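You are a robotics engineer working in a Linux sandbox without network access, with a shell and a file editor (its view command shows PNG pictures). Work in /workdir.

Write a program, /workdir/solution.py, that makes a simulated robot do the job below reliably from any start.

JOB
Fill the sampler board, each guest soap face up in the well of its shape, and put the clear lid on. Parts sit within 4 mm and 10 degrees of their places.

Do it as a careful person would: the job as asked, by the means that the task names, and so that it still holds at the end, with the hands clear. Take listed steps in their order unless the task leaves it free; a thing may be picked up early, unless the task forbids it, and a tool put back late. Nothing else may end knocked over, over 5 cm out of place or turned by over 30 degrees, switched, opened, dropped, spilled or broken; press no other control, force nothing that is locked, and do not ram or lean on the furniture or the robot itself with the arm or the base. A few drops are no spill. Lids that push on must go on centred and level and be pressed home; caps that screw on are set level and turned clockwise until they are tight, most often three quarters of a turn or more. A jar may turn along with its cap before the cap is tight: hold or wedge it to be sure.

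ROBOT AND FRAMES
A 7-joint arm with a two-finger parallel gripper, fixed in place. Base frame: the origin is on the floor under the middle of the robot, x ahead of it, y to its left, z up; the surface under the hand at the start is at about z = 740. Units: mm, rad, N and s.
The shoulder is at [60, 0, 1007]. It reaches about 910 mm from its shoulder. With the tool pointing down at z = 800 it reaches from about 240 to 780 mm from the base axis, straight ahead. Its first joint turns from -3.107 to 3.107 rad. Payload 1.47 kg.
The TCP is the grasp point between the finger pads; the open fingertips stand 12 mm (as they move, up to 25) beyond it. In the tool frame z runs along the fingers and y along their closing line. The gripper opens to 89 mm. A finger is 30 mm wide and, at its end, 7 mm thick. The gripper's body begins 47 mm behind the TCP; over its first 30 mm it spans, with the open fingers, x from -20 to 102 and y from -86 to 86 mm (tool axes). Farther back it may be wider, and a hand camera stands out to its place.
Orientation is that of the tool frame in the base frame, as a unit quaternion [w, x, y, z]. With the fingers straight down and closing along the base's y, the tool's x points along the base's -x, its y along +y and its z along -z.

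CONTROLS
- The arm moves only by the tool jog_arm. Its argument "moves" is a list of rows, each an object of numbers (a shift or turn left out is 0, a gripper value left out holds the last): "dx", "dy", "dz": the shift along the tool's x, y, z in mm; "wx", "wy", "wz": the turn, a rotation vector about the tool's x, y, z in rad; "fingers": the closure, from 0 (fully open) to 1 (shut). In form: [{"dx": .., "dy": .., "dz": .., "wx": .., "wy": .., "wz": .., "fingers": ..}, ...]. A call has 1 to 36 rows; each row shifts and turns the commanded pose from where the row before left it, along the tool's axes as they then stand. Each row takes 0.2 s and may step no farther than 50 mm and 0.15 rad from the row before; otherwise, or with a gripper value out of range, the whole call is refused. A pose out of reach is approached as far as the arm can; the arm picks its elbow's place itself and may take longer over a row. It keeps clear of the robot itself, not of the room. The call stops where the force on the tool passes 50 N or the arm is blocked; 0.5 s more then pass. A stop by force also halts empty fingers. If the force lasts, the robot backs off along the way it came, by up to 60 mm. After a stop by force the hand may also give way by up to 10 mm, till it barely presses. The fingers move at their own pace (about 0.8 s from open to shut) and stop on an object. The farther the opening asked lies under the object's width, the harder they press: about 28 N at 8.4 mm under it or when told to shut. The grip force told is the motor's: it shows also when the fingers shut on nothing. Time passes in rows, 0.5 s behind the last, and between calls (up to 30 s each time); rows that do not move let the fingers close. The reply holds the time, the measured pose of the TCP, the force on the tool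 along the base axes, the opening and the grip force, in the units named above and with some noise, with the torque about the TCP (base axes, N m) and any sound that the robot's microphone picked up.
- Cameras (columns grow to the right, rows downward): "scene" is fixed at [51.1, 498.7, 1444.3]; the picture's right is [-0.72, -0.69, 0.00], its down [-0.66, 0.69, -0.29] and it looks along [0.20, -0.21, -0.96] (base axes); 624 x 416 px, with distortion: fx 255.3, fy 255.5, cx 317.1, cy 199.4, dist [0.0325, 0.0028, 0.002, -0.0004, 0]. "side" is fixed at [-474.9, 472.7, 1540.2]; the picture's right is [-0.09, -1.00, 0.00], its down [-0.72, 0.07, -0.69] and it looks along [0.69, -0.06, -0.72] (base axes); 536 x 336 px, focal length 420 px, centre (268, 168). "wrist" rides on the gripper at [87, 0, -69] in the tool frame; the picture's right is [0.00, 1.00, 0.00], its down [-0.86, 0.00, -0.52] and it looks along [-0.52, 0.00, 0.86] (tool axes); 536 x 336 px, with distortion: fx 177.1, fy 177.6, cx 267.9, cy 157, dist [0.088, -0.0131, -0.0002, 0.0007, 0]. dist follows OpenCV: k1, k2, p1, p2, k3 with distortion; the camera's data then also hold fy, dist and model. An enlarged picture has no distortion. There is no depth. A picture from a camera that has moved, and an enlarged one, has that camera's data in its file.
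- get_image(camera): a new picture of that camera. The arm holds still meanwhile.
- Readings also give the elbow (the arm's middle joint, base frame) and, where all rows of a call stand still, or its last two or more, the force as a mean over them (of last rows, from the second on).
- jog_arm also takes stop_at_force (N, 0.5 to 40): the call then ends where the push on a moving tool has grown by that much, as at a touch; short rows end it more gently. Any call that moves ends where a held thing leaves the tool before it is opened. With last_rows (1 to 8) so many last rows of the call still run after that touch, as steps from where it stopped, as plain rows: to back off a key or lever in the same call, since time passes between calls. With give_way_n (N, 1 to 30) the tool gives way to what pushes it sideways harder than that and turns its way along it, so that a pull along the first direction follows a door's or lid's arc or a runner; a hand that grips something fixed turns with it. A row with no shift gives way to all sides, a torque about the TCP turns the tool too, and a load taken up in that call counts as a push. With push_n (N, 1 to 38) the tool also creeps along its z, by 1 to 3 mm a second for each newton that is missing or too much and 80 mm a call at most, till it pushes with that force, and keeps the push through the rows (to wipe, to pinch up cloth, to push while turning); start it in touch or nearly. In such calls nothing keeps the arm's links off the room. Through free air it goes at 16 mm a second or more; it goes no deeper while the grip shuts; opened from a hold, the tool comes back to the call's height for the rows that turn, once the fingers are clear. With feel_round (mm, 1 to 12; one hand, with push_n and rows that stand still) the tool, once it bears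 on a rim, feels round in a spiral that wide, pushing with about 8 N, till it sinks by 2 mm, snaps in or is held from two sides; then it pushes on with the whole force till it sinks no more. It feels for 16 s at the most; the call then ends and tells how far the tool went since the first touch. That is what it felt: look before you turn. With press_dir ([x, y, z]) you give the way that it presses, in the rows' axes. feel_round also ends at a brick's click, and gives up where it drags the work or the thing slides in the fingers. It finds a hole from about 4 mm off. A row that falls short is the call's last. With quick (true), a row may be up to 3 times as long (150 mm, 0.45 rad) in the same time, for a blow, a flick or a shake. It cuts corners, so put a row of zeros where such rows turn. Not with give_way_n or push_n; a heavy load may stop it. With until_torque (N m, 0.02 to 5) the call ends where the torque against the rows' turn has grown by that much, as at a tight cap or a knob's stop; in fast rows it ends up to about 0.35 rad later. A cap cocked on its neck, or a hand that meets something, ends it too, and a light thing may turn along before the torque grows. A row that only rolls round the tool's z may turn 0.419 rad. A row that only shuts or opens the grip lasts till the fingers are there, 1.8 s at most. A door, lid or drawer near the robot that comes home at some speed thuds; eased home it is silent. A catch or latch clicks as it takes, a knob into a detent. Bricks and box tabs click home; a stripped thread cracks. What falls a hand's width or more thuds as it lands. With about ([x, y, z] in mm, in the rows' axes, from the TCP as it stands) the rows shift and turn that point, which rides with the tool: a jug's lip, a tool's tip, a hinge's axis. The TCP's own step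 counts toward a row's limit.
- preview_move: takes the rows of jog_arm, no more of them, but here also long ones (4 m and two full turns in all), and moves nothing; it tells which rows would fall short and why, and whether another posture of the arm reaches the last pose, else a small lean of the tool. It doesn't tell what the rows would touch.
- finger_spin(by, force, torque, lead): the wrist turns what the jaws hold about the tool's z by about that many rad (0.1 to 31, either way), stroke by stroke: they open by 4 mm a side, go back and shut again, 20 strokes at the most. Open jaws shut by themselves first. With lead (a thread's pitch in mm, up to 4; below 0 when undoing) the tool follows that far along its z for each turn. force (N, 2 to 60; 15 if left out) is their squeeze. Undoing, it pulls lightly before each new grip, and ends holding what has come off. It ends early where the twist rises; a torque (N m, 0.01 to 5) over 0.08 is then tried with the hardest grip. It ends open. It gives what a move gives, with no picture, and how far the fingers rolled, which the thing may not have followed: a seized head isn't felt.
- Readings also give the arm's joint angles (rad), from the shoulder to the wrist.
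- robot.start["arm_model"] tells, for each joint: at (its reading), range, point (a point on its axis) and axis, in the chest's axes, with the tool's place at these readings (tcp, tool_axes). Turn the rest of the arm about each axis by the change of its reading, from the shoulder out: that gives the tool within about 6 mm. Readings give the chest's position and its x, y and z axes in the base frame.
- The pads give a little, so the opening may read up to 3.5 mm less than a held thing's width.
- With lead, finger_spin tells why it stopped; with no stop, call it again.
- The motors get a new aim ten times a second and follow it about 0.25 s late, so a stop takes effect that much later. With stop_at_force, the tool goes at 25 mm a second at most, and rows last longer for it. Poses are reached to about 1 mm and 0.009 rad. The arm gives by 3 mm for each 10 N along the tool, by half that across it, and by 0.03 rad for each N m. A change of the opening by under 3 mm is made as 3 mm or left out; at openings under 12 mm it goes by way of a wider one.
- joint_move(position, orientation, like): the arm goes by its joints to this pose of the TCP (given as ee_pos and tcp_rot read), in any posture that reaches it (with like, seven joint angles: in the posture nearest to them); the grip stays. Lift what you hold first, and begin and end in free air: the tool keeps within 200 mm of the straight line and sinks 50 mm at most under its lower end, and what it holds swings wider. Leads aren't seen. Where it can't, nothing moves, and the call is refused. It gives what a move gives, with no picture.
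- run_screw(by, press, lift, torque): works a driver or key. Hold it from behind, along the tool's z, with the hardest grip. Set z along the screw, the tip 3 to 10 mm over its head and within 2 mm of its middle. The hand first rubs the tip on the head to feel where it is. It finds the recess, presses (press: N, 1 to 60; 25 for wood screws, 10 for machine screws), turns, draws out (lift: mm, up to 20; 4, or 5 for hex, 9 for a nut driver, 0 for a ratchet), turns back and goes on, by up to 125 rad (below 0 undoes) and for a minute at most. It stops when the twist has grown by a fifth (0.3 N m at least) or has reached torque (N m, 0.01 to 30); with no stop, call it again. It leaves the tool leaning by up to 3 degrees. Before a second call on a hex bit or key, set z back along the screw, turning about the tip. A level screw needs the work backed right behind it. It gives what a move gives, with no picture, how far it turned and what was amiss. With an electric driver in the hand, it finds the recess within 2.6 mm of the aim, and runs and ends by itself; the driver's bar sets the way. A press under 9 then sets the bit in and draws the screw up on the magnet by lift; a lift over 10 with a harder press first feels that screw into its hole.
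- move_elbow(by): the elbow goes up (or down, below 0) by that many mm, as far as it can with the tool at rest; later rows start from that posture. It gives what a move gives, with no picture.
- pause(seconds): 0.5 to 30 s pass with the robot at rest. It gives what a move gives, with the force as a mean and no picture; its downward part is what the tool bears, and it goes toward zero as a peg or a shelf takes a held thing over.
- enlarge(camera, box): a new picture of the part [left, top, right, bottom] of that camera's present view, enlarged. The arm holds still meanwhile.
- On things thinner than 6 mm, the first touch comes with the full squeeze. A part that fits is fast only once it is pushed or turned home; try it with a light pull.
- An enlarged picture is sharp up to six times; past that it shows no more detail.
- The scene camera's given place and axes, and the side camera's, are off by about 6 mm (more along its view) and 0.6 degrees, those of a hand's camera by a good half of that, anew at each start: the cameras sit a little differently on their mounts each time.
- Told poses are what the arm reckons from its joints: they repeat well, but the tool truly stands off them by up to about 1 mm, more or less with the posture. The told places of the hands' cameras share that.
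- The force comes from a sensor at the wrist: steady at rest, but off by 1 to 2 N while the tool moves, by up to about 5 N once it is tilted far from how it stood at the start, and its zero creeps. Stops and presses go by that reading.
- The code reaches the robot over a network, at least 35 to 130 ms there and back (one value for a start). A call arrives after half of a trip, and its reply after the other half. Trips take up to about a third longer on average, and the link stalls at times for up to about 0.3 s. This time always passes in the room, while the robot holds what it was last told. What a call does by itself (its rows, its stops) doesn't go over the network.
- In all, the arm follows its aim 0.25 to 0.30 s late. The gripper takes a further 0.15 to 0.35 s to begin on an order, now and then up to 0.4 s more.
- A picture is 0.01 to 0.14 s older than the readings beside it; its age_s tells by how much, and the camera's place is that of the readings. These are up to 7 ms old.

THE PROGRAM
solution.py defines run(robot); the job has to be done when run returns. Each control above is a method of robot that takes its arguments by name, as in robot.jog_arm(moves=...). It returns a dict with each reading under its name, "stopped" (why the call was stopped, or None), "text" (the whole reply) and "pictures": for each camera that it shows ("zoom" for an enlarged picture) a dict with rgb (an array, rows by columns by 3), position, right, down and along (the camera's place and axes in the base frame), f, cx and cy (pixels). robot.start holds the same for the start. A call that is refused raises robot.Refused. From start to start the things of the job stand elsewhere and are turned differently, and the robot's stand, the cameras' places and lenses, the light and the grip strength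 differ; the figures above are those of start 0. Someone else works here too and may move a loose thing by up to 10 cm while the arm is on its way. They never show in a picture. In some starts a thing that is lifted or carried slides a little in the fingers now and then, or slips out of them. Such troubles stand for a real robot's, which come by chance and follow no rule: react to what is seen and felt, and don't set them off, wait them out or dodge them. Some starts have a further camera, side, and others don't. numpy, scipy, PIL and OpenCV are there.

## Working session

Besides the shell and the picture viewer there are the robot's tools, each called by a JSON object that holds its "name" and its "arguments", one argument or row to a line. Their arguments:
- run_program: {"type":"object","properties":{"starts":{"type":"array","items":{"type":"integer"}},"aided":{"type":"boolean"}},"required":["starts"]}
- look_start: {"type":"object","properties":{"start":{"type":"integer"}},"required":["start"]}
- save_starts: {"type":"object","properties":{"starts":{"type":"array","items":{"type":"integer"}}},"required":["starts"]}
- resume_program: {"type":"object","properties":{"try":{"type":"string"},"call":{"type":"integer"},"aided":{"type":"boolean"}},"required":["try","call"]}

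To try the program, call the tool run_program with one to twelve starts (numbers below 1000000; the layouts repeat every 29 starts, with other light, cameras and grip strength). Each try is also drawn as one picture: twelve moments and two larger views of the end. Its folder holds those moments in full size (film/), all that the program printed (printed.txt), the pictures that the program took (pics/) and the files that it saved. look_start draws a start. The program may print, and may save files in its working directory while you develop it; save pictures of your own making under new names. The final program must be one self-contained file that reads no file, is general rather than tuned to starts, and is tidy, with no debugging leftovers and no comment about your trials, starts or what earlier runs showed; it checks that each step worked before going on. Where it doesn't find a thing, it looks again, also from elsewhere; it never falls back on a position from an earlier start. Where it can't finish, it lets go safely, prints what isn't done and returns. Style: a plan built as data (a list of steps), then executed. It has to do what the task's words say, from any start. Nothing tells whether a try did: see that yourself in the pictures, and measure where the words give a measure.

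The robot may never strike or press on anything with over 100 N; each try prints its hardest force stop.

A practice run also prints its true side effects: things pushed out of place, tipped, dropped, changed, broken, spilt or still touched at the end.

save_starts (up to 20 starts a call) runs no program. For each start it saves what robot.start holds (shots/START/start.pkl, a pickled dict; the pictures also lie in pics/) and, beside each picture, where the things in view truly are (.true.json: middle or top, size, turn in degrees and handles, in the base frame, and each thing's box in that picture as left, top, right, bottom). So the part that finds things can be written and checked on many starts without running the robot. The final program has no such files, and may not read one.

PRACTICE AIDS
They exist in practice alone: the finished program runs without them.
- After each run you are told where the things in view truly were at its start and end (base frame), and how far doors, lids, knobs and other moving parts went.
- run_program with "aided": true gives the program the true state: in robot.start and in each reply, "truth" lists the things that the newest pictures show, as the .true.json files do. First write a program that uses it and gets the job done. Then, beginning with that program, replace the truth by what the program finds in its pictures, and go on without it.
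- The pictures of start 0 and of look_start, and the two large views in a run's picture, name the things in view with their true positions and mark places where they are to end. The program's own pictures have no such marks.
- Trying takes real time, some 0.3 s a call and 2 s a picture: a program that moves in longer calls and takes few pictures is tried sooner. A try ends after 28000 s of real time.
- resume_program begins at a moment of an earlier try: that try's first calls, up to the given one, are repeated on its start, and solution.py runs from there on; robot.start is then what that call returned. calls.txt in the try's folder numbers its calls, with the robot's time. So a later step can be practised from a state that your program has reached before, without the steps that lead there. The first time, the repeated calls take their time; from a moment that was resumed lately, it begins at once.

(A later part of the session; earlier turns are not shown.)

```bash
cd /workdir && cat src/2_vision.py | head -420
```

```text
# ---------------------------------------------------------------- pictures

class View:
    """A picture with its camera. A view from the hand also knows where the fingers are."""

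    def __init__(self, picture, table_tint=None, correction=np.eye(4), opening=None):
        self.rgb = np.float32(picture["rgb"])
        self.size = np.array(self.rgb.shape[1::-1])
        axes = np.column_stack([picture["right"], picture["down"], picture["along"]])
        self.told = pose(picture["position"], Rotation.from_matrix(axes).as_rotvec())
        self.frame = self.told @ correction
        self.eye = self.frame[:3, 3]
        self.focal = np.array([picture["f"], picture.get("fy", picture["f"])])
        self.centre = np.array([picture["cx"], picture["cy"]]) - 0.5
        self.dist = np.array(picture.get("dist", np.zeros(5)), float)
        self.opening = opening
        self.tool = self.told @ inverse(CAMERA_MOUNT)
        logs = np.log(cv2.GaussianBlur(self.rgb, (0, 0), 0.8) + 6)
        tint = logs[..., [0, 2]] - logs[..., [1]]
        self.light = logs.mean(2)
        self.table_tint = greenest_tint(tint) if table_tint is None else table_tint
        self.tint = tint - np.float32(self.table_tint)
        self.table = norm(self.tint) < 0.05
        ground = self.table | (norm(self.tint - WOOD_TINT) < 0.08)
        self.light -= np.median(self.light[ground] if ground.any() else self.light)

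    def project(self, points):
        """Pixels of points; those behind the camera land far outside the picture."""
        local = (np.asarray(points) - self.eye) @ self.frame[:3, :3]
        x, y = np.moveaxis(local[..., :2] / np.maximum(local[..., 2:], 1.0), -1, 0)
        k1, k2, p1, p2, k3 = self.dist
        r2 = np.minimum(x * x + y * y, 4.0)
        gain = 1 + r2 * (k1 + r2 * (k2 + r2 * k3))
        x, y, xn, yn = x * gain, y * gain, np.clip(x, -2, 2), np.clip(y, -2, 2)
        x = x + 2 * p1 * xn * yn + p2 * (r2 + 2 * xn * xn)
        y = y + 2 * p2 * xn * yn + p1 * (r2 + 2 * yn * yn)
        return np.clip(np.stack([x, y], -1) * self.focal + self.centre, -9000, 9000)

    def on_plane(self, pixels, z):
        """Where the rays of pixels meet a level plane; those that miss it land far away."""
        flat = (np.asarray(pixels, float).reshape(-1, 1, 2) - self.centre) / self.focal
        flat = cv2.undistortPoints(flat, np.eye(3), self.dist)[:, 0]
        rays = at_height(flat, 1.0) @ self.frame[:3, :3].T
        return self.eye + rays * ((z - self.eye[2]) / np.minimum(rays[:, 2], -0.05))[:, None]

    def scale(self, point):
        """Pixels to the millimetre at a point."""
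        return self.focal[0] / max((point - self.eye) @ self.frame[:3, 2], 20.0)

    def sample(self, image, pixels, border=cv2.BORDER_REPLICATE):
        return cv2.remap(image, np.float32(pixels), None, cv2.INTER_LINEAR, borderMode=border)

    def mask(self, polygons):
        image = np.zeros(self.light.shape, np.uint8)
        for polygon in polygons:
            cv2.fillPoly(image, [np.int32(np.round(polygon * 8))], 1, shift=3)
        return image

    def shows(self, points, also_behind=False):
        """Which points are in the picture and not hidden by (or seen against) the hand."""
        pixels = self.project(points)
        shown = ((pixels > 3) & (pixels < self.size - 4)).all(-1)
        if self.opening is None:
            return shown
        to_tool = inverse(self.tool)
        eye = apply(to_tool, self.eye)
        rays = apply(to_tool, points) - eye + 1e-9
        for low, high in hand_boxes(self.opening):
            first, second = (low - [2, 0, 2] - eye) / rays, (high + [2, 0, 2] - eye) / rays
            enter, leave = np.minimum(first, second).max(-1), np.maximum(first, second).min(-1)
            shown &= ~((enter < leave) & (enter > 0) & (also_behind | (enter < 1)))
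        return shown

    def likeness(self, tint, shade=0):
        """For each pixel, from 0 to 1, how well it matches a tint (and a shade)."""
        tint = np.asarray(tint)
        strength, way = norm(tint), unit(tint)
        along = self.tint @ way / strength
        across = self.tint @ [-way[1], way[0]] / (0.05 + 0.1 * strength)
        match = np.clip((along - 0.3) / 0.4, 0, 1) * np.exp(-(across / 1.3) ** 4)
        match *= np.clip((1.45 + 0.06 / strength - along) / 0.3, 0, 1)
        if shade:
            match *= np.clip(0.5 + shade * (self.light + 0.42 + 0.2 * shade) / 0.2, 0, 1)
        return np.float32(match)

    def table_outline(self):
        """The convex outline, in pixels, of the larger patches of table."""
        clean = cv2.morphologyEx(np.uint8(self.table), cv2.MORPH_OPEN, np.ones((5, 5)))
        _, labels, stats, _ = cv2.connectedComponentsWithStats(clean)
        areas = np.r_[0, stats[1:, cv2.CC_STAT_AREA]]
        rows, columns = np.nonzero(areas[labels] > 0.1 * areas.max())
        return hull(np.column_stack([columns, rows])) if len(rows) else None


def greenest_tint(tint):
    """The table's tint: the greenest of those that cover much of a wide picture."""
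    edges = np.linspace(-0.6, 0.6, 121)
    counts = np.histogram2d(*tint.reshape(-1, 2).T, bins=(edges, edges))[0]
    share = ndimage.gaussian_filter(counts, 1.2)
    peaks = np.argwhere((share == ndimage.maximum_filter(share, 7)) & (share > 0.04 * share.max()))
    peak = edges[min(peaks, key=max)] + 0.005
    return np.median(tint[norm(tint - peak) < 0.04], axis=0)


# ---------------------------------------------------------------- finding things roughly

def patches_of(likeness):
    """Patches of a colour; a second, stricter pass parts them from the wood and the lid's frame."""
    for least, width in ((0.5, 3), (0.9, 9)):
        mask = cv2.morphologyEx(np.uint8(likeness > least), cv2.MORPH_OPEN, np.ones((width, width)))
        count, labels, stats, middles = cv2.connectedComponentsWithStats(mask)
        for label in range(1, count):
            yield labels == label, stats[label, cv2.CC_STAT_AREA], max(stats[label, 2:4]), middles[label]


def soap_sightings(view, soap):
    """Patches that may be this soap, best first, as (score, middle in the base frame)."""
    table = view.table_outline()
    if table is None:
        return []
    ground = view.table | (view.likeness(WOOD_TINT) > 0.5)
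    sightings = []
    for patch, area, span, pixel in patches_of(view.likeness(soap.tint, soap.shade)):
        middle = view.on_plane(pixel, TABLE_Z + SOAP_HEIGHT / 2)[0]
        if outside(table, pixel) > 2 or radius_of(middle) > 950:
            continue
        figures = [view.project(soap.corners(level((*middle[:2], TABLE_Z), yaw))) for yaw in (0, 1, 2)]
        expected = max(np.mean([cv2.contourArea(np.float32(hull(f))) for f in figures]), 1.0)
        size = area / expected
        if not 0.2 < size < 1.7 or span > 2.2 * np.sqrt(expected) or not view.shows(middle, True):
            continue
        distance = ndimage.distance_transform_edt(~patch)
        free = ground[(distance > 2) & (distance < 3 + 0.25 * np.sqrt(expected))].mean()
        score = min(size / 0.7, 1.0, 1.2 / size) * (free if soap.shade else 0.6 + 0.4 * free)
        if score > 0.3:
            sightings.append((score, middle))
    return sorted(sightings, key=first, reverse=True)


def match_from_above(view, evidence, z, pattern, near, within):
    """The score and the level pose at which a pattern fits the evidence best, seen from above.

    pattern(points) weighs points of the thing's own plane; a score of 1 is a perfect match.
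    """
    cell = 4.0
    table = view.table_outline()
    if table is None:
        return 0.0, None
    steps = np.arange(-within - 180, within + 181, cell)
    grid = np.stack(np.meshgrid(steps, steps), -1).reshape(-1, 2)
    points = at_height(grid + near[:2], z)
    pixels = view.project(points)
    usable = view.shows(points, also_behind=True) & (outside(table, pixels) < 40)
    blurred = cv2.GaussianBlur(evidence, (0, 0), max(0.4 * cell * view.scale(near), 0.3))
    above = view.sample(blurred, pixels.reshape(len(steps), -1, 2))
    above *= usable.reshape(above.shape)
    own = np.arange(-180, 181, cell)
    own = np.stack(np.meshgrid(own, own), -1)
    weights = np.float32(pattern(own.reshape(-1, 2)).reshape(own.shape[:2]))
    weights = np.where(weights > 0, weights / weights[weights > 0].sum(),
                       weights / -weights[weights < 0].sum())
    best = (0.0, None)
    for degrees in np.arange(0, 180, 2.0):
        spin = cv2.getRotationMatrix2D(((len(own) - 1) / 2,) * 2, -degrees, 1)
        scores = cv2.matchTemplate(above, cv2.warpAffine(weights, spin, weights.shape), cv2.TM_CCORR)
        _, score, _, corner = cv2.minMaxLoc(scores)
        if score > best[0]:
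            middle = near[:2] - within + np.array(corner) * cell
            best = (score, level((*middle, TABLE_Z), np.radians(degrees)))
    return best


def find_board(view, near, within):
    """The score and rough pose, but for half a turn, of what looks most like the board."""
    def pattern(points):
        edge = outside(SLAB, points)
        to_well = np.min([norm(points - soap.seat[:2, 3]) for soap in SOAPS.values()], axis=0)
        return 1.0 * ((edge < 0) & (to_well > 22)) - ((edge > 0) & (edge < 20) | (to_well < 12))

    return match_from_above(
        view, view.likeness(WOOD_TINT), TABLE_Z + BOARD_TOP, pattern, near, within)


def find_lid(view, near, within, board, lift=0.0):
    """The score and rough pose of what looks most like the lid, if it lay lift above the table."""
    def pattern(points):
        off_frame = np.abs(outside(CASE, points) + 2.5)
        return 1.0 * (off_frame < 5) - ((off_frame > 9) & (off_frame < 19))

    gold = np.clip((view.tint[..., 0] - view.tint[..., 1] - 0.08) / 0.3, 0, 1)
    if board is not None:
        around = along_edges(rectangle(340, 170), 10)[0]
        on_board = view.mask([view.project(apply(board, at_height(around, WELL_FLOOR)))])
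        gold = np.where(on_board, np.clip((-view.tint[..., 1] - 0.35) / 0.15, 0, 1), gold)
    score, frame = match_from_above(view, gold, TABLE_Z + LID_FRAME[1] + lift, pattern, near, within)
    return score, None if frame is None else raised(frame, lift)


# ---------------------------------------------------------------- measuring things by their edges

Fit = namedtuple("Fit", "frame quality count")
# contour(frame) gives points on a thing's edges and the directions across them, in its own frame.
# An edge is a "step" in colour, a dark "line", or the "border" of the map given as inside.
Target = namedtuple("Target", "view contour kind inside", defaults=[None])


def prism_edges(polygon, spacing, eye, heights, bevels=(0.0, 0.0)):
    """Where a prism's rims border its outline, seen from eye (all in the prism's frame).

    Gives the points, the outward normals of their planes of sight, and which are upper edges.
    """
    points, normals = along_edges(polygon, spacing)
    facing = ((eye[:2] - points) * normals).sum(1) > 0
    low, high = (np.flatnonzero(facing != seen) for seen in (eye[2] < heights[0], eye[2] > heights[1]))
    points, normals = points[np.r_[low, high]], normals[np.r_[low, high]]
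    upper = np.arange(len(points)) >= len(low)
    bevel = np.where(upper, bevels[1], bevels[0])
    core = at_height(points - normals * bevel[:, None],
                     np.where(upper, heights[1] - bevel, heights[0] + bevel))
    across = unit(np.cross(at_height(normals[:, ::-1] * [-1, 1], 0.0), core - eye))
    across *= np.sign((across * at_height(normals, 2.0 * upper - 1)).sum(1))[:, None]
    return core + across * bevel[:, None], across, upper


def upright_edges(polygon, spacing, eye, heights):
    """The points and normals on those upright corners of a prism that border its outline."""
    after = unit(np.roll(polygon, -1, 0) - polygon)[:, ::-1] * [1, -1]
    before = np.roll(after, 1, 0)
    sight = polygon - eye[:2]
    convex = before[:, 0] * after[:, 1] > before[:, 1] * after[:, 0]
    grazed = convex & ((sight * after).sum(1) * (sight * before).sum(1) < 0)
    across = unit(sight[grazed, ::-1] * [1, -1])
    across *= np.sign((across * (after + before)[grazed]).sum(1))[:, None]
    zs = np.arange(heights[0] + 2, heights[1] - 2, spacing)
    points = at_height(np.repeat(polygon[grazed], len(zs), 0), np.tile(zs, grazed.sum()))
    return points, at_height(np.repeat(across, len(zs), 0), 0.0)


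def soap_mask(view, soap, frame):
    """The pixels that a soap covers."""
    low, high = (view.project(apply(frame, at_height(soap.outline, z)))
                 for z in (0.3, SOAP_HEIGHT - 0.6))
    sides = np.stack([low, np.roll(low, 1, 0), np.roll(high, 1, 0), high], 1)
    return view.mask([low, high, *sides])


def covered(view, mask, points):
    return view.sample(mask, view.project(points)[None])[0] > 0


def soap_targets(views, soap, upper_only=False):
    """A soap's outline and the panel on its face; of a seated soap only the upper part counts."""
    return [target for view in views
            for target in (outline_target(view, soap, upper_only), panel_target(view, soap))]


def outline_target(view, soap, upper_only=False):
    def contour(frame):
        eye = apply(inverse(frame), view.eye)
        heights = (0.0, SOAP_HEIGHT)
        points, across, upper = prism_edges(soap.outline, 1.0, eye, heights, soap.bevels)
        if upper_only:
            points, across = points[upper], across[upper]
        else:
            more = upright_edges(soap.outline, 1.5, eye, heights)
            points, across = np.vstack([points, more[0]]), np.vstack([across, more[1]])
        beside = apply(frame, points + across * (0.6 + 1.5 / view.scale(frame[:3, 3])))
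        keep = view.shows(apply(frame, points), also_behind=soap.shade < 0)
        keep &= ~covered(view, soap_mask(view, soap, frame), beside)
        return points[keep], across[keep]

    return Target(view, contour, "step")


def panel_target(view, soap):
    """The low wall of the panel, which shows as a thin dark line where it faces the camera."""
    wall, normals = at_height(soap.panel[0], PANEL_Z), at_height(soap.panel[1], 0.0)

    def contour(frame):
        sight = unit(apply(inverse(frame), view.eye) - wall)
        keep = ((sight * normals).sum(1) > 0.2) & (sight[:, 2] > 0.18)
        keep &= view.shows(apply(frame, wall))
        return wall[keep], unit(np.cross(normals[:, [1, 0, 2]] * [-1, 1, 0], sight))[keep]

    return Target(view, contour, "line")


def board_target(view, filled=(), in_front=()):
    """The slab's edges and the rims of the empty wells; in_front: points of things in the way."""
    def contour(frame):
        eye = apply(inverse(frame), view.eye)
        points, across, upper = prism_edges(SLAB, 3.0, eye, (BOARD_TOP, BOARD_TOP))
        parts = [(points[upper], across[upper])]
        hidden = list(in_front)
        for soap in SOAPS.values():
            if soap.name in filled:
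                hidden.append(soap.corners(frame @ soap.seat, BOARD_TOP - WELL_FLOOR))
            else:
                points, across, _ = prism_edges(soap.rim, 2.0, eye, (BOARD_TOP, BOARD_TOP))
                parts.append((points, -across))
        points, across = (np.vstack(part) for part in zip(*parts))
        mask = view.mask([hull(view.project(corners)) for corners in hidden])
        placed = apply(frame, points)
        keep = view.shows(placed) & ~covered(view, cv2.dilate(mask, np.ones((9, 9))), placed)
        return points[keep], across[keep]

    wood = view.likeness(WOOD_TINT)
    usual = np.percentile(view.light[wood > 0.5], 60) if (wood > 0.5).any() else 0.0
    lit = np.clip((view.light - usual + 0.9) / 0.6, 0, 1)
    return Target(view, contour, "border", np.float32(wood * lit))


def lid_target(view):
    """The outer edge of the lid's gold frame."""
    def contour(frame):
        points, across, _ = prism_edges(CASE, 2.0, apply(inverse(frame), view.eye), LID_FRAME)
        keep = view.shows(apply(frame, points))
        return points[keep], across[keep]

    gold = np.clip((-view.tint[..., 1] - 0.2) / 0.25, 0, 1) * (view.tint[..., 0] > -0.05)
    return Target(view, contour, "border", np.float32(gold))


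def normals_in(view, frame, across):
    """The directions in the picture that lead outward from a contour."""
    return unit((across @ frame[:3, :3].T @ view.frame[:3, :3])[:, :2])


def edge_offsets(target, pixels, normals, reach):
    """How far outward of each pixel the thing's edge lies, and how clear it is (0 to 1)."""
    def slope(profile, width, order=1):
        return ndimage.gaussian_filter1d(profile, width, axis=1, order=order, mode="nearest")

    view = target.view
    offsets = np.arange(-reach - 4, reach + 4.1, 0.5)
    lines = pixels[:, None] + normals[:, None] * offsets[:, None]
    sideways = normals[:, None, ::-1] * [1, -1]
    colours = np.mean([view.sample(view.rgb, lines + k * sideways) for k in (-2, -1, 0, 1, 2)], 0)
    change = norm(slope(colours ** 2.2, 1.2))
    if target.kind == "border":
        width = max(2.4, reach / 4)
        clear = -slope(view.sample(target.inside, lines), width) * width * 2.9
    else:
        if target.kind == "line":
            change = np.maximum(slope(colours.mean(2), 2.2, order=2), 0)
        clear = change / 0.6 if target.kind == "line" else norm(slope(colours, 2.0)) / 3.0
        clear = np.where(clear >= ndimage.maximum_filter1d(clear, 5), np.tanh(clear), 0)
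    best = (clear * np.exp(-(offsets / (1.5 * reach)) ** 2)).argmax(1)
    change *= np.exp(-((offsets - offsets[best, None]) / 2.5) ** 4)
    change = np.maximum(change - 0.5 * change.max(1, keepdims=True), 0) + 1e-9
    return change @ offsets / change.sum(1), np.clip(clear[np.arange(len(best)), best], 0, 1)


def fit(targets, guess, spread, reach, axes=np.eye(4)):
    """Fit a thing's pose to its edges, which are at first looked for up to reach mm away.

    spread says how far the pose may stray from the guess: three shifts along and three turns
    about the given axes. The quality is the share of the contour that has an edge on it.
    """
    axes = np.kron(np.eye(2), axes[:3, :3])
    stiffness = axes @ np.diag(1 / np.square(spread)) @ axes.T
    frame, quality, count = guess, 0, 0
    for share in (1, 1, 0.7, 0.5, 0.35, 0.2, 0.1, 0, 0, 0):
        matrix, vector = stiffness.copy(), stiffness @ difference(guess, frame)
        hits = count = 0
        for target in targets:
            view = target.view
            points, across = target.contour(frame)
            if len(points) < 8:
                continue
            points, normals = apply(frame, points), normals_in(view, frame, across)
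            scale = view.scale(points.mean(0))
            pixels, search = view.project(points), max(share * reach * scale, 3.0)
            offsets, clear = edge_offsets(target, pixels, normals, search)
            moves = np.stack([((view.project(points + shift) - pixels) * normals).sum(1) / 0.1
                              for shift in np.eye(3) * 0.1], 1)
            rows = np.hstack([moves, np.cross(points - frame[:3, 3], moves)])
            weights = np.clip((clear - 0.25) / 0.35, 0, 1) / (1 + (offsets / (0.3 * search)) ** 2)
            matrix += rows.T @ (rows * weights[:, None]) / 4
            vector += rows.T @ (offsets * weights) / 4
            hits += ((clear > 0.35) & (np.abs(offsets) < max(1.2, 0.3 * scale))).sum()
            count += len(points)
        frame = nudged(frame, np.linalg.solve(matrix, vector))
        quality = hits / max(count, 40)
    return Fit(frame, quality, count)


def edge_maps(view, slack):
    """For eight directions, how clear an edge across it lies within slack pixels."""
    smooth = cv2.GaussianBlur(view.rgb, (0, 0), 1.2)
    down, right = np.gradient(smooth, axis=(0, 1))
    slopes = np.array([norm(np.cos(angle) * right + np.sin(angle) * down)
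                       for angle in np.arange(8) * np.pi / 8], np.float32)
    clear = np.clip((slopes - 1.5 * np.roll(slopes, 4, 0) - 1.0) / 3.0, 0, 1)
    disc = cv2.getStructuringElement(cv2.MORPH_ELLIPSE, (2 * int(slack) + 1,) * 2)
    return np.array([cv2.GaussianBlur(cv2.dilate(part, disc), (0, 0), slack / 2) for part in clear])


def search(targets, guesses, shifts, slack, count=5):
    """The guesses, each at its best shift, that have most edges within slack mm of their contour."""
    middle = apply(guesses[0], (0, 0, SOAP_HEIGHT / 2))
    found, totals = np.zeros((len(guesses), len(shifts))), np.zeros((len(guesses), 1))
    for view, contour, _, _ in targets:
        edges = edge_maps(view, max(slack * view.scale(middle), 1.0))
        centres = np.float32(view.project(middle + shifts))[:, None]
        sizes = np.float32([view.scale(middle + shift) for shift in shifts])[:, None, None]
        for index, frame in enumerate(guesses):
            points, across = (part[::2] for part in contour(frame))
            normals = normals_in(view, frame, across)
            directions = np.round(np.arctan2(normals[:, 1], normals[:, 0]) / np.pi * 8).astype(int)
            figure = (view.project(apply(frame, points)) - view.project(middle)) / view.scale(middle)
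            pixels = np.clip(centres + sizes * np.float32(figure) + 0.5, 0, view.size - 1).astype(int)
            found[index] += edges[directions % 8, pixels[..., 1], pixels[..., 0]].sum(1)
            totals[index] += len(points)
    scores = (found / np.maximum(totals, 20)).max(1)
    return [pose(shifts[found[index].argmax()]) @ guesses[index]
            for index in np.argsort(-scores)[:count]]
```

```bash
cd /workdir && sed -n 420,600p src/2_vision.py; cat src/3_arm.py
```

```text
def grid(*steps):
    return np.stack(np.meshgrid(*steps), -1).reshape(-1, len(steps))


def face_likeness(view, soap, frame):
    """How much of the place of a soap's face has its colour."""
    face = apply(frame, at_height(np.vstack([soap.panel[0], soap.panel[0] / 2]), SOAP_HEIGHT))
    face = face[view.shows(face)]
    colour = view.likeness(soap.tint, soap.shade)
    return view.sample(colour, view.project(face)[None]).mean() if len(face) else 0.0


ON_TABLE = (20, 20, 0.3, 0.001, 0.001, 0.5)
IN_WELL = (0.7, 0.7, 0.4, 0.005, 0.005, 0.03)
IN_HAND = (2, 0.5, 2, 0.01, 0.05, 0.03)       # along and about the tool's axes
FREE = (20, 20, 20, 0.1, 0.1, 0.5)


def fit_standing_soap(view, soap, near, within):
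    """The pose of a soap that stands level, within so many mm of a point under its middle."""
    targets = soap_targets([view], soap)
    steps = np.arange(-within, within + 0.1, 1.5)
    guesses = [level(near, yaw) for yaw in np.arange(0, 2 * np.pi / soap.order, np.pi / 30)]
    guesses = search(targets, guesses, grid(steps, steps, [0]), 1.0)
    return best_fit(fit(targets, guess, ON_TABLE, 2) for guess in guesses)


def colour_area(view, soap, near):
    """How many square millimetres of a close view clearly have the soap's colour."""
    return (view.likeness(soap.tint, soap.shade) > 0.9).sum() / view.scale(near) ** 2


def middle_of_colour(views, soap, near):
    """The point, within 45 mm of near, that has the soap's colour round it in all the views."""
    steps = np.arange(-45, 46, 3.0)
    points = near + grid(steps, steps, np.arange(-3, 49, 3.0))
    scores = np.ones(len(points))
    for view in views:
        colour = cv2.GaussianBlur(view.likeness(soap.tint, soap.shade), (0, 0), 10 * view.scale(near))
        scores *= 0.03 + view.sample(colour, view.project(points)[None], cv2.BORDER_CONSTANT)[0]
    return points[scores.argmax()]


def orientations(soap, step):
    """Turns about step apart that give all of a soap's outlines; either side may be its face."""
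    for tilt in np.linspace(0, np.pi / 2, round(np.pi / 2 / step) + 1):
        sweep = np.pi if tilt == np.pi / 2 else 2 * np.pi
        for way in np.linspace(0, sweep, round(sweep * np.sin(tilt) / step) or 1, endpoint=False):
            for yaw in np.arange(0, 2 * np.pi / soap.order - 0.01, step):
                yield pose(turn=tilt * np.array([np.cos(way), np.sin(way), 0])) @ level((0, 0, 0), yaw)


def fit_fallen_soap(views, soap, near):
    """The pose of a soap that may lie any way up, on the table or on other things."""
    targets = [outline_target(view, soap) for view in views]
    middle = pose(middle_of_colour(views, soap, near))
    guesses = [middle @ turn @ pose((0, 0, -SOAP_HEIGHT / 2))
               for turn in orientations(soap, np.pi / 12)]
    steps = np.arange(-7.5, 7.6, 2.5)
    guesses = search(targets, guesses, grid(steps, steps, np.arange(-15, 5.1, 2.5)), 1.8, 20)
    found = best_fit(fit(targets, guess, FREE, 3) for guess in guesses)
    frame = max((found.frame, found.frame @ TURNED_OVER),
                key=lambda frame: sum(panel_evidence(view, soap, frame) for view in views))
    return found._replace(frame=frame)


def panel_evidence(view, soap, frame):
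    """Above 0 where the view shows the panel on the side that the pose takes for the face."""
    frame = fit([outline_target(view, soap)], frame, (1, 1, 1, 0.01, 0.01, 0.01), 1.5).frame
    found = fit([panel_target(view, soap)], frame, (0.05, 0.05, 0.05, 0.001, 0.001, 0.001), 0)
    return found.quality * max(found.count, 40) - 0.35 * found.count


def fit_soap_again(view, soap, guess):
    """The pose of a soap at rest that was measured before, if from farther away."""
    targets, steps = soap_targets([view], soap), np.arange(-6, 6.1, 1.5)
    found = fit(targets, guess, ON_TABLE, 1.5)
    if found.quality > 0.85:
        return found
    guesses = [nudged(guess, np.r_[np.zeros(5), yaw]) for yaw in (-0.2, -0.1, 0, 0.1, 0.2)]
    guesses = search(targets, guesses, grid(steps, steps, [0]), 1.0, 3)
    return best_fit([found] + [fit(targets, guess, ON_TABLE, 2) for guess in guesses])


def fit_held_soap(view, soap, guess):
    """The pose of a soap between the fingers, where it may have slid along the pads."""
    targets, axes = soap_targets([view], soap), view.tool[:3, :3]
    found = fit(targets, guess, IN_HAND, 1, view.tool)
    if found.quality > 0.85:
        return found
    middle = pose(apply(guess, (0, 0, SOAP_HEIGHT / 2)))
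    guesses = [middle @ pose(turn=axes @ (0, tilt, yaw)) @ inverse(middle) @ guess
               for tilt in np.arange(-0.6, 0.61, 0.06) for yaw in (-0.1, 0, 0.1)]
    shifts = grid(np.arange(-12, 12.1, 1.2), [0], np.arange(-6, 12.1, 1.2)) @ axes.T
    slid = best_fit(fit(targets, guess, IN_HAND, 1.5, view.tool)
                    for guess in search(targets, guesses, shifts, 0.8, 8))
    return slid if slid.quality > found.quality + 0.08 else found


def fit_held_lid(views, guess):
    """The pose of the lid, held by its knob, where it may have slid or swung."""
    targets, tool = [lid_target(view) for view in views], views[0].tool
    found = fit(targets, guess, IN_HAND, 3, tool)
    if found.quality > 0.85:
        return found
    knob = pose(apply(guess, (0, 0, KNOB_TOP - 8)))
    swings = [knob @ pose(turn=tool[:3, :3] @ (0, tilt, yaw)) @ inverse(knob)
              for tilt in (-0.3, -0.15, 0, 0.15, 0.3) for yaw in (-0.15, 0, 0.15)]
    loose = (6, 0.7, 6, 0.02, 0.2, 0.2)
    return best_fit([found] + [fit(targets, swing @ guess, loose, 12, tool) for swing in swings])


def fit_fallen_lid(views, guesses):
    """The pose of a lid that may lie askew on the board."""
    targets, top = [lid_target(view) for view in views], pose((0, 0, LID_FRAME[1]))
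    tilts = [(0, 0, 0), (0.15, 0, 0), (-0.15, 0, 0), (0, 0.08, 0), (0, -0.08, 0)]
    found = best_fit(fit(targets, guess @ top @ pose(turn=tilt) @ inverse(top), FREE, 20)
                     for guess in guesses for tilt in tilts)
    return fit(targets, found.frame, FREE, 5)


def best_fit(fits):
    return max(fits, key=lambda result: result.quality)


def solve_mount(views, boards):
    """The hand camera's true place on its mount, from the board as fitted in several views.

    Gives the correction of the camera's pose, the board's pose and the largest disagreement.
    """
    corners = at_height(SLAB, BOARD_TOP)
    seen = [apply(inverse(view.frame) @ board, corners) for view, board in zip(views, boards)]

    def misses(x):
        mount, board = pose(x[:3], x[3:6]), level(x[6:9], x[9])
        return np.array([apply(view.told @ mount, points) - apply(board, corners)
                         for view, points in zip(views, seen)])

    def costs(x):
        return np.r_[misses(x).ravel() / 0.6, x[:3] / 4, x[3:6] / 0.01, (x[8] - TABLE_Z) / 1.5]

    guess = np.r_[np.zeros(6), boards[-1][:3, 3], yaw_of(boards[-1])]
    x = optimize.least_squares(costs, guess, x_scale="jac").x
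    return pose(x[:3], x[3:6]), level(x[6:9], x[9]), norm(misses(x)).max()


# ---------------------------------------------------------------- moving the arm

DOWN = pose(turn=(np.pi, 0, 0))
MAX_STRETCH = 644.0
Reach = namedtuple("Reach", "stretch bend roll")


def tool_pose(position, heading, lean=0.0):
    """Fingers down with the camera toward heading; a lean raises the camera's side."""
    return level(position, heading) @ DOWN @ pose(turn=(0, lean, 0))


def radius_of(point):
    return np.hypot(point[0] - SHOULDER[0], point[1] - SHOULDER[1])


def azimuth_of(point):
    return np.arctan2(point[1] - SHOULDER[1], point[0] - SHOULDER[0])


def around_shoulder(radius, azimuth, z):
    return np.r_[SHOULDER[:2] + turned([radius, 0], azimuth), z]


def posture_of(tool):
    """The tool's tilt (two angles) and roll, as seen along the outstretched arm."""
    axes = (level((0, 0, 0), -azimuth_of(tool[:3, 3])) @ tool)[:3, :3]
    tilt = unit(np.cross([0, 0, -1], axes[:, 2])) * np.arccos(np.clip(-axes[2, 2], -1, 1))
    x = Rotation.from_rotvec(-tilt).apply(axes[:, 0])
    return np.array([tilt[0], tilt[1], np.arctan2(x[1], x[0])])


def with_posture(position, posture):
    tilted = level(position, azimuth_of(position)) @ pose(turn=(*posture[:2], 0))
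    return tilted @ tool_pose((0, 0, 0), posture[2])


def arm_for(tool):
    """How long the arm is for this pose with its elbow up, and how the wrist bends and rolls."""
    axis = tool[:3, 2]
    flange = tool[:3, 3] - HAND_LENGTH * axis - SHOULDER
    forearm = unit(flange * [1, 1, 0])
    for _ in range(3):
        offset = unit(forearm - axis * (forearm @ axis))
        wrist = flange - WRIST_OFFSET * offset
        stretch = norm(wrist)
        fold = (stretch ** 2 + FOREARM ** 2 - UPPER_ARM ** 2) / (2 * stretch * FOREARM)
        pitch = np.arcsin(wrist[2] / stretch) - np.arccos(np.clip(fold, -1, 1)) - FOREARM_DROOP
        forearm = np.r_[unit(wrist[:2]) * np.cos(pitch), np.sin(pitch)]
    return Reach(stretch, np.arccos(forearm @ axis),
                 np.arctan2(offset @ tool[:3, 1], offset @ tool[:3, 0]))


def is_cramped(tool):
    return min(radius_of(tool[:3, 3]), radius_of(tool[:3, 3] - HAND_LENGTH * tool[:3, 2])) < 190


def within_reach(tool):
    """The pose, shifted toward or away from the shoulder as far as the arm needs it."""
    outward = pose(around_shoulder(4.0, azimuth_of(tool[:3, 3]), SHOULDER[2]) - SHOULDER)
    while arm_for(tool).stretch > MAX_STRETCH and not is_cramped(tool):
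        tool = inverse(outward) @ tool
    while is_cramped(tool):
        tool = outward @ tool
    return tool


def viewpoint(point, distance, roll, lean, slant):
    """A pose whose camera sees the point from that distance and slant off the vertical."""
    heading = azimuth_of(point) + roll
    eye = point + distance * np.r_[turned([np.sin(slant), 0], heading), np.cos(slant)]
    return tool_pose(eye, heading, lean) @ pose(-CAMERA_MOUNT[:3, 3])


def way_between(start, end, wrist_roll):
    """Closely spaced poses on a straight way that gives the robot's own stand a wide berth.

    The wrist rolls from wrist_roll the way that keeps it inside its range.
    """
    ends = np.array([start[:3, 3], end[:3, 3]])
    postures = np.array([posture_of(start), posture_of(end)])
    if abs(wrap(postures[1, 2] - postures[0, 2])) < 0.2:
        wrist_roll = postures[1, 2]
    postures[0, 2] = wrist_roll + wrap(postures[0, 2] - wrist_roll)
    berths = np.minimum([radius_of(point) for point in ends], 360)
    length = norm(ends[1] - ends[0])
    count = int(min(4 * length, 100 + length / 2) + 60 * norm(postures[1] - postures[0])) + 2
    for share in np.linspace(0, 1, count)[1:-1]:
        mix = np.array([1 - share, share])
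        point = mix @ ends
        point = around_shoulder(max(radius_of(point), mix @ berths), azimuth_of(point), point[2])
        yield with_posture(point, mix @ postures)
    yield end


class Arm:
    """Turns poses into rows of jog_arm and keeps track of the commanded pose."""

    def __init__(self, robot):
        self.robot = robot
        self.read(robot.start)
        self.aim = self.tool

    def read(self, reply):
        w, x, y, z = reply["tcp_rot"]
        self.tool = pose(reply["ee_pos"], Rotation.from_quat([x, y, z, w]).as_rotvec())
        self.opening, self.stopped = reply["opening"], reply["stopped"]
        self.twist, self.wrist_roll = abs(reply["joint angles"][2]), -reply["joint angles"][6]

    def rows_along(self, stops, step):
        """Rows that lead through the poses in turn, none of them longer than step."""
        def row(start, end):
            shift = inverse(start) @ end
            return np.r_[shift[:3, 3], Rotation.from_matrix(shift[:3, :3]).as_rotvec()]

        rows, start = [], self.aim
        for stop in stops:
            last = start
            for point in way_between(start, stop, self.wrist_roll):
                longer = row(start, point)
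                if norm(longer[:3]) > step or norm(longer[3:]) > 0.14:
                    rows.append(row(start, last))
                    start = last
                last = point
            if np.abs(row(start, stop)).max() > 1e-6:
                rows.append(row(start, stop))
            start = stop
        return [dict(zip(("dx", "dy", "dz", "wx", "wy", "wz"), map(float, row))) for row in rows]

    def move(self, *stops, opening=None, step=40.0, touch=None):
        """Go through poses, or with touch until that force is felt. Tells whether it got there."""
        rows = self.rows_along(stops, step) + [{"dx": 0.0} for _ in range(1 if touch else 2)]
        if opening is not None:
            rows[0]["fingers"] = closure(opening)
        guard = {"stop_at_force": touch} if touch else {}
        for sent in range(0, len(rows), 36):
            self.read(self.robot.jog_arm(moves=rows[sent:sent + 36], **guard))
            if self.stopped:
                break
        miss = difference(self.tool, stops[-1])
        arrived = not self.stopped and norm(miss[:3]) < 3 and norm(miss[3:]) < 0.03
        self.aim = nudged(stops[-1], 0.2 * miss) if arrived else self.tool
        return arrived

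    def set_fingers(self, opening):
        self.read(self.robot.jog_arm(moves=[{"fingers": closure(opening)}] + [{"dx": 0.0}] * 3))

    def untwist(self, tool):
        """Go by the joints to an upright pose in free air, in the posture with the elbow up."""
        x, y, z, w = map(float, Rotation.from_matrix(tool[:3, :3]).as_quat())
        like = [float(azimuth_of(tool[:3, 3])), 0.3, 0.0, 1.7, 0.0, 1.1, 0.0]
        self.read(self.robot.joint_move(
            position=tool[:3, 3].tolist(), orientation=[w, x, y, z], like=like))
        self.aim = self.tool


def closure(opening):
    return float(np.clip(1 - opening / MAX_OPENING, 0, 1))
```

```bash
cd /workdir && cat src/4_plan.py src/5_scene.py
```

```text
# ---------------------------------------------------------------- choosing a grip

# tool is the tool's pose in the part's frame, and rest the part's pose as this grip puts it down.
Grip = namedtuple("Grip", "tool width cost rest")
Move = namedtuple("Move", "cost grip seat stop")     # ends in a seat or at a stop on the table
NO_MOVE = Move(np.inf, None, None, None)
Obstacle = namedtuple("Obstacle", "outline top")

TIP_MARGIN = 1.5       # kept between the fingertips and the board
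RELEASE_PLAY = 5.0
LIFT = 65.0
MAX_LEAN = {"camera up": 1.0, "camera down": 0.55, "sideways": 0.85}


def obstacle(frame, outline, height):
    return Obstacle(apply(frame, at_height(outline, 0.0))[:, :2], frame[2, 3] + height)


@lru_cache(maxsize=None)
def hand_points(opening):
    """Points on the surface of the hand, in the tool frame."""
    points = []
    for low, high in np.vstack([hand_boxes(opening), CAMERA_AND_WRIST]):
        counts = np.clip(np.ceil((high - low) / 4) + 1, 2, 9).astype(int)
        box = grid(*map(np.linspace, low, high, counts))
        points.append(box[((box == low) | (box == high)).any(1)])
    return np.vstack(points)


def clearance(tool, opening, obstacles):
    """The least distance between the hand and the obstacles, up to 10 mm."""
    points = apply(tool, hand_points(round(opening)))
    least = 10.0
    for outline, top in obstacles:
        low = points[points[:, 2] < top + least]
        if len(low):
            least = min(least, np.maximum(outside(outline, low[:, :2]), low[:, 2] - top).min())
    return least


def foot_of(tool, opening):
    """The height of the fingers' lowest corner."""
    tips = at_height(rectangle(2 * FINGER_HALF_WIDTH, opening + 14), fingertip(opening))
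    return apply(tool, tips)[:, 2].min()


def release_height(tool, width):
    """How far above the well's floor a part has to be let go; tool is in the part's frame."""
    return max(SINK + TIP_MARGIN - foot_of(tool, width), 0.0)


def closing_lines(part):
    """For each way to pinch a part's outline: the tool's heading, the middle, width and cost."""
    for degrees, cost in part.grips.items():
        for heading in np.radians([degrees + 90, degrees - 90]):
            x, y = turned(part.handle, -heading).T
            touching = [x[y < y.min() + 0.4], x[y > y.max() - 0.4]]
            middle = (max(map(min, touching)) + min(map(max, touching))) / 2
            yield heading, turned([middle, (y.min() + y.max()) / 2], heading), np.ptp(y), cost


@lru_cache(maxsize=None)
def upright_grips(part):
    """The grips from above the face, upright or leaning for more reach."""
    grips, pivot = [], part.tip_height + 4
    for heading, centre, width, cost in closing_lines(part):
        for lean in np.arange(0, 0.91, 0.075):
            dip = FINGER_HALF_WIDTH * np.sin(lean)
            beyond = (pivot - max(part.tip_height, part.least_tip_height + dip)) / np.cos(lean)
            tool = tool_pose((*centre, pivot), heading, lean)
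            grips.append(Grip(tool @ pose((0, 0, beyond - fingertip(width))), width, cost, np.eye(4)))
    return grips


@lru_cache(maxsize=None)
def righting_grips(soap):
    """The grips from all sides, for a soap that has fallen over or lies in a tight place."""
    grips, half = [], SOAP_HEIGHT / 2
    for heading, centre, width, cost in closing_lines(soap):
        for lean in np.arange(-np.pi, np.pi, np.pi / 18):
            for overlap, aside in grid([8, 13], [-7, 0, 7]):
                beyond = overlap - half * abs(np.cos(lean))
                tool = tool_pose((*centre, half), heading, lean) @ pose((aside, 0, beyond))
                limit = MAX_LEAN["camera up" if lean > 0 else "camera down"]
                grips.append(righting(soap, tool, width, limit,
                                      cost / 2 + abs(aside) / 5 + (13 - overlap) / 3))
    for heading, side, beyond in grid(np.arange(24) * np.pi / 12, [-1, 1], [-8, -3, 2]):
        tool = tool_pose((0, 0, half), heading) @ pose(turn=(side * np.pi / 2, 0, 0))
        grips.append(righting(soap, tool @ pose((0, 0, beyond)), SOAP_HEIGHT + 0.6,
                              MAX_LEAN["sideways"], (2 - beyond) / 3))
    return grips


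def righting(soap, tips, width, limit, cost):
    """The grip with the fingertips there, which puts the soap down as nearly face up as it can.

    Let go at a tilt under 0.75 rad a soap settles face up; from more it comes to lie on its side.
    """
    tool = tips @ pose((0, 0, -fingertip(width)))
    tilt = max(np.pi - tilt_of(tool) - limit, 0.0)
    rest = pose(turn=tilt * unit(np.cross(tool[:3, 2] + 1e-9 * tool[:3, 0], (0, 0, -1))))
    rest = raised(rest, -soap.corners(rest)[:, 2].min())
    drop = max(2 - apply(rest @ tool, hand_points(round(width + RELEASE_PLAY)))[:, 2].min(), 0)
    cost += drop + np.interp(tilt, [0, 0.75, 0.8, 1.9, 2.0], [0, 5, 25, 27, 50])
    return Grip(tool, width, cost, raised(rest, drop))


class Planner:
    """Chooses how to move one part among the obstacles; shunned are tool poses that failed."""

    def __init__(self, part, board, obstacles, shunned):
        self.part, self.board, self.obstacles, self.shunned = part, board, obstacles, shunned

    def hand_cost(self, tool, opening):
        """How awkward it is to come down to this pose; infinite where it can't be done."""
        tilt = np.pi - tilt_of(tool)
        if tilt > 1.1 or is_cramped(tool):
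            return np.inf
        stretch, bend, roll = arm_for(tool)
        stretch = max(stretch, arm_for(raised(tool, LIFT)).stretch)
        swing = abs(roll - posture_of(tool)[2])
        if stretch > MAX_STRETCH or abs(roll) > 2.8 or not 0.3 < bend < 2.3 or swing > 1.3:
            return np.inf
        room = clearance(tool, opening, self.obstacles)
        strains = np.maximum([(stretch - 630) / 7, (abs(roll) - 2.5) * 10, (0.5 - bend) * 8,
                              (swing - 0.6) * 3, (4 - room) * 0.55], 0)
        failures = sum(norm(off[:2]) < 30 and norm(off[3:]) < 0.35
                       for off in (difference(tool, other) for other in self.shunned))
        cost = 3 * tilt + 5 * tilt ** 2 + 0.15 * roll ** 2 + strains @ strains + 4 * failures
        return cost if room > -3 else np.inf

    def pick_cost(self, frame, grip):
        return self.hand_cost(frame @ grip.tool, grip.width + self.part.play)

    def seat_cost(self, seat, tool, width):
        """The cost of seating the part, held with the tool there in its frame."""
        height = release_height(tool, width)
        if height > SINK - 1.5:
            return np.inf
        return self.hand_cost(raised(self.board @ seat, height) @ tool, width + RELEASE_PLAY)

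    @cached_property
    def seatings(self):
        """For each grip that can seat the part, the best way to do it."""
        seats = [self.part.seat @ turn for turn in self.part.turns]
        moves = [min((Move(grip.cost + self.seat_cost(seat, grip.tool, grip.width), grip, seat, None)
                      for seat in seats), key=first)
                 for grip in upright_grips(self.part) if np.pi - tilt_of(grip.tool) < 0.5]
        return [move for move in moves if move.cost < np.inf]

    def transfer(self, frame):
        """The best way from where the part lies straight to its seat."""
        return min((move._replace(cost=move.cost + self.pick_cost(frame, move.grip))
                    for move in self.seatings), key=first, default=NO_MOVE)

    def put_down(self, grips, spot):
        """The best way on to the seat by a stop at this spot, of grips that come with a cost."""
        moves = []
        for yaw in np.arange(0, 2 * np.pi, np.pi / 9):
            onward = min(self.transfer(level(spot, yaw)).cost, 50)
            for cost, grip in grips:
                stop = level(spot, yaw) @ grip.rest
                moves.append(Move(cost + self.pick_cost(stop, grip) + onward, grip, None, stop))
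        return min(moves, key=first, default=NO_MOVE)

    def detour(self, frame, spot, grips):
        """The best way by a stop at this spot."""
        picks = [(grip.cost + self.pick_cost(frame, grip), grip) for grip in grips]
        picks = [pick for pick in picks if pick[0] < np.inf]
        picks.sort(key=lambda pick: pick[0] + 6 * (np.pi - tilt_of(pick[1].rest @ pick[1].tool)))
        return self.put_down(picks[:20], spot)

    def best_move(self, frame, spot):
        """Straight to the seat, unless a stop at the spot makes things much easier."""
        direct = self.transfer(frame)
        if direct.cost < 4:
            return direct
        detour = self.detour(frame, spot, upright_grips(self.part))
        if self.part is not LID and (tilt_of(frame) > 0.1 or min(direct.cost, detour.cost) > 15):
            detour = min(detour, self.detour(frame, spot, righting_grips(self.part)), key=first)
        return detour if detour.cost + 2.5 < direct.cost else direct


# ---------------------------------------------------------------- what is where

class Setback(Exception):
    """Something didn't work out; undoes names the parts that turned out not to be in place."""

    def __init__(self, reason, undoes=()):
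        super().__init__(reason)
        self.undoes = undoes


class Scene:
    """What is known of the things on the table, and the cameras that tell it."""

    def __init__(self, robot, arm):
        self.robot, self.arm = robot, arm
        self.tints, self.correction = {}, np.eye(4)
        self.first_views = {camera: self.view(camera, picture)
                            for camera, picture in robot.start["pictures"].items()}
        self.table, self.table_z = np.zeros((0, 2)), TABLE_Z
        self.board = self.lid = None
        self.board_way = np.zeros(3)                  # of the board's length, as last measured
        self.places = {name: [] for name in SOAPS}    # where each soap may be, likeliest first
        self.filled = set()

    def view(self, camera, picture):
        on_hand = (self.correction, self.arm.opening) if camera == "wrist" else ()
        view = View(picture, self.tints.get(camera), *on_hand)
        self.tints[camera] = view.table_tint
        return view

    def look(self, camera="wrist"):
        return self.view(camera, self.robot.get_image(camera=camera)["pictures"][camera])

    def look_closely(self, points, margin=1.3):
        """An enlarged picture from the hand that holds these points."""
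        lens = self.first_views["wrist"]
        camera = self.arm.tool @ CAMERA_MOUNT @ self.correction
        pixels = lens.project(apply(lens.frame @ inverse(camera), points))
        low, high = (np.clip(bound(pixels, 0), 0, lens.size) for bound in (np.min, np.max))
        half = lens.size / 2 * np.clip(margin * ((high - low) / lens.size).max(), 0.2, 0.9)
        middle = np.clip((low + high) / 2, half, lens.size - half)
        box = [int(round(side)) for side in (*(middle - half), *(middle + half))]
        return self.view("wrist", self.robot.enlarge(camera="wrist", box=box)["pictures"]["zoom"])

    def survey(self, views):
        """Take in all that wide pictures show."""
        near = np.array([*SHOULDER[:2] + turned([450, 0], azimuth_of(self.arm.tool[:3, 3])) / 2,
                         TABLE_Z])
        for view in views:
            outline = view.table_outline()
            if outline is not None:
                corners = view.on_plane(outline, TABLE_Z)[:, :2]
                self.table = hull(np.vstack([self.table, corners[norm(corners) < 1500]]))
        if self.board is None:
            score, frame = max((find_board(view, near, 800) for view in views), key=first)
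            self.board = frame if score > 0.25 else None
        if self.lid is None:
            score, frame = max((find_lid(view, near, 800, self.board) for view in views), key=first)
            self.lid = frame if score > 0.1 else None
        self.note_soaps(views)

    def note_soaps(self, views):
        """Put clear sightings of the loose soaps first and keep doubtful ones for later."""
        for name in SOAPS.keys() - self.filled:
            sightings = [(score * self.trust(view, middle), middle) for view in views
                         for score, middle in soap_sightings(view, SOAPS[name])]
            sightings.sort(key=first, reverse=True)
            ranked = [middle for score, middle in sightings if score > 0.5] + self.places[name]
            self.places[name] = []
            for middle in ranked + [middle for _, middle in sightings]:
                if all(norm(middle - other) > 35 for other in self.places[name]):
                    self.places[name].append(middle)

    def note_place(self, part, frame):
        if part is LID:
            self.lid = level((*frame[:2, 3], self.table_z), yaw_of(frame))
        else:
            middle = apply(frame, (0, 0, SOAP_HEIGHT / 2))
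            self.places[part.name] = [np.r_[middle[:2], self.table_z + SOAP_HEIGHT / 2]]

    def trust(self, view, point):
        """Less for what is seen from afar, or where the board and the lid add their colours."""
        busy = any(frame is not None and outside(CASE, apply(inverse(frame), point)[:2]) < 8
                   for frame in (self.board, self.lid))
        return (0.3 if busy else 1.0) * np.interp(view.scale(point), [0.3, 0.6], [0.6, 1.0])

    def see_board(self, views, spread, in_front=()):
        """Measure the board, and find it anew if it has been moved."""
        targets = [board_target(view, self.filled, in_front) for view in views]
        fits = [fit(targets, self.board, spread, 8)]
        if fits[0].quality < 0.8 or self.board[:3, 0] @ self.board_way <= 0:
            rough = find_board(views[0], self.board[:3, 3], 130)[1]
            fits += [fit(targets, raised(rough, self.table_z - TABLE_Z) @ turn, spread, 12)
                     for turn in LID.turns if rough is not None]
        if self.filled:
            fits = [found for found in fits if found.frame[:3, 0] @ self.board_way > 0]
        if not fits or best_fit(fits).quality < 0.65:
            raise Setback("the board is not to be seen", undoes=["board"])
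        self.board = best_fit(fits).frame
        self.board_way = self.board[:3, 0]

    def glimpse_board(self, views, in_front=()):
        """Refine the board's pose from the few edges that a close view shows."""
        targets = [board_target(view, self.filled, in_front) for view in views]
        self.board = fit(targets, self.board, (0.4, 0.4, 0.3, 0.001, 0.001, 0.002), 2).frame

    def shows_seated(self, view, soap):
        seat = self.board @ soap.seat
        found = fit(soap_targets([view], soap, upper_only=True), seat, IN_WELL, 1.5)
        return (found.quality > 0.65 and norm(found.frame[:3, 3] - seat[:3, 3]) < 2.5
                and face_likeness(view, soap, found.frame) > 0.2)

    def obstacles(self, but):
        """The table, and then all that stands on it."""
        found = [Obstacle(rectangle(9000, 9000), self.table_z),
                 obstacle(self.board, CASE, WELL_FLOOR), obstacle(self.board, SLAB, BOARD_TOP)]
        if self.lid is not None and but is not LID:
            found += [obstacle(self.lid, CASE, LID_FRAME[1]), obstacle(self.lid, LID.handle, KNOB_TOP)]
        for name, soap in SOAPS.items():
            if soap is not but and name in self.filled:
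                found.append(obstacle(self.board @ soap.seat, soap.hull, SOAP_HEIGHT))
            elif soap is not but and self.places[name]:
                frame = level((*self.places[name][0][:2], self.table_z), 0)
                found.append(obstacle(frame, circle(25), SOAP_HEIGHT))
        return found

    def spots(self, radii, step, near):
        """Points on the table, the nearest first, each with its distance from the table's edge."""
        points = [around_shoulder(radius, azimuth, self.table_z)
                  for radius in radii for azimuth in np.arange(-2.4, 2.5, step)]
        points.sort(key=lambda point: norm(point[:2] - near[:2]))
        if len(self.table) < 3:
            return [(0.0, point) for point in points]
        spots = [(-outside(self.table, point[:2]), point) for point in points]
        return [spot for spot in spots if spot[0] >= min(80, max(spots, key=first)[0])]

    def free_spot(self, part, near):
        """A handy place with room all round it, well inside the table's edges."""
        def room(inside, point):
            gaps = [outside(thing.outline, point[:2]) for thing in things]
            return min(norm(part.hull).max() + 60, *gaps, inside - (0 if part is LID else 120))

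        things = self.obstacles(but=part)[1:]
        return max(self.spots(range(400, 641, 40), 0.07, near), key=lambda spot: room(*spot))[1]
```

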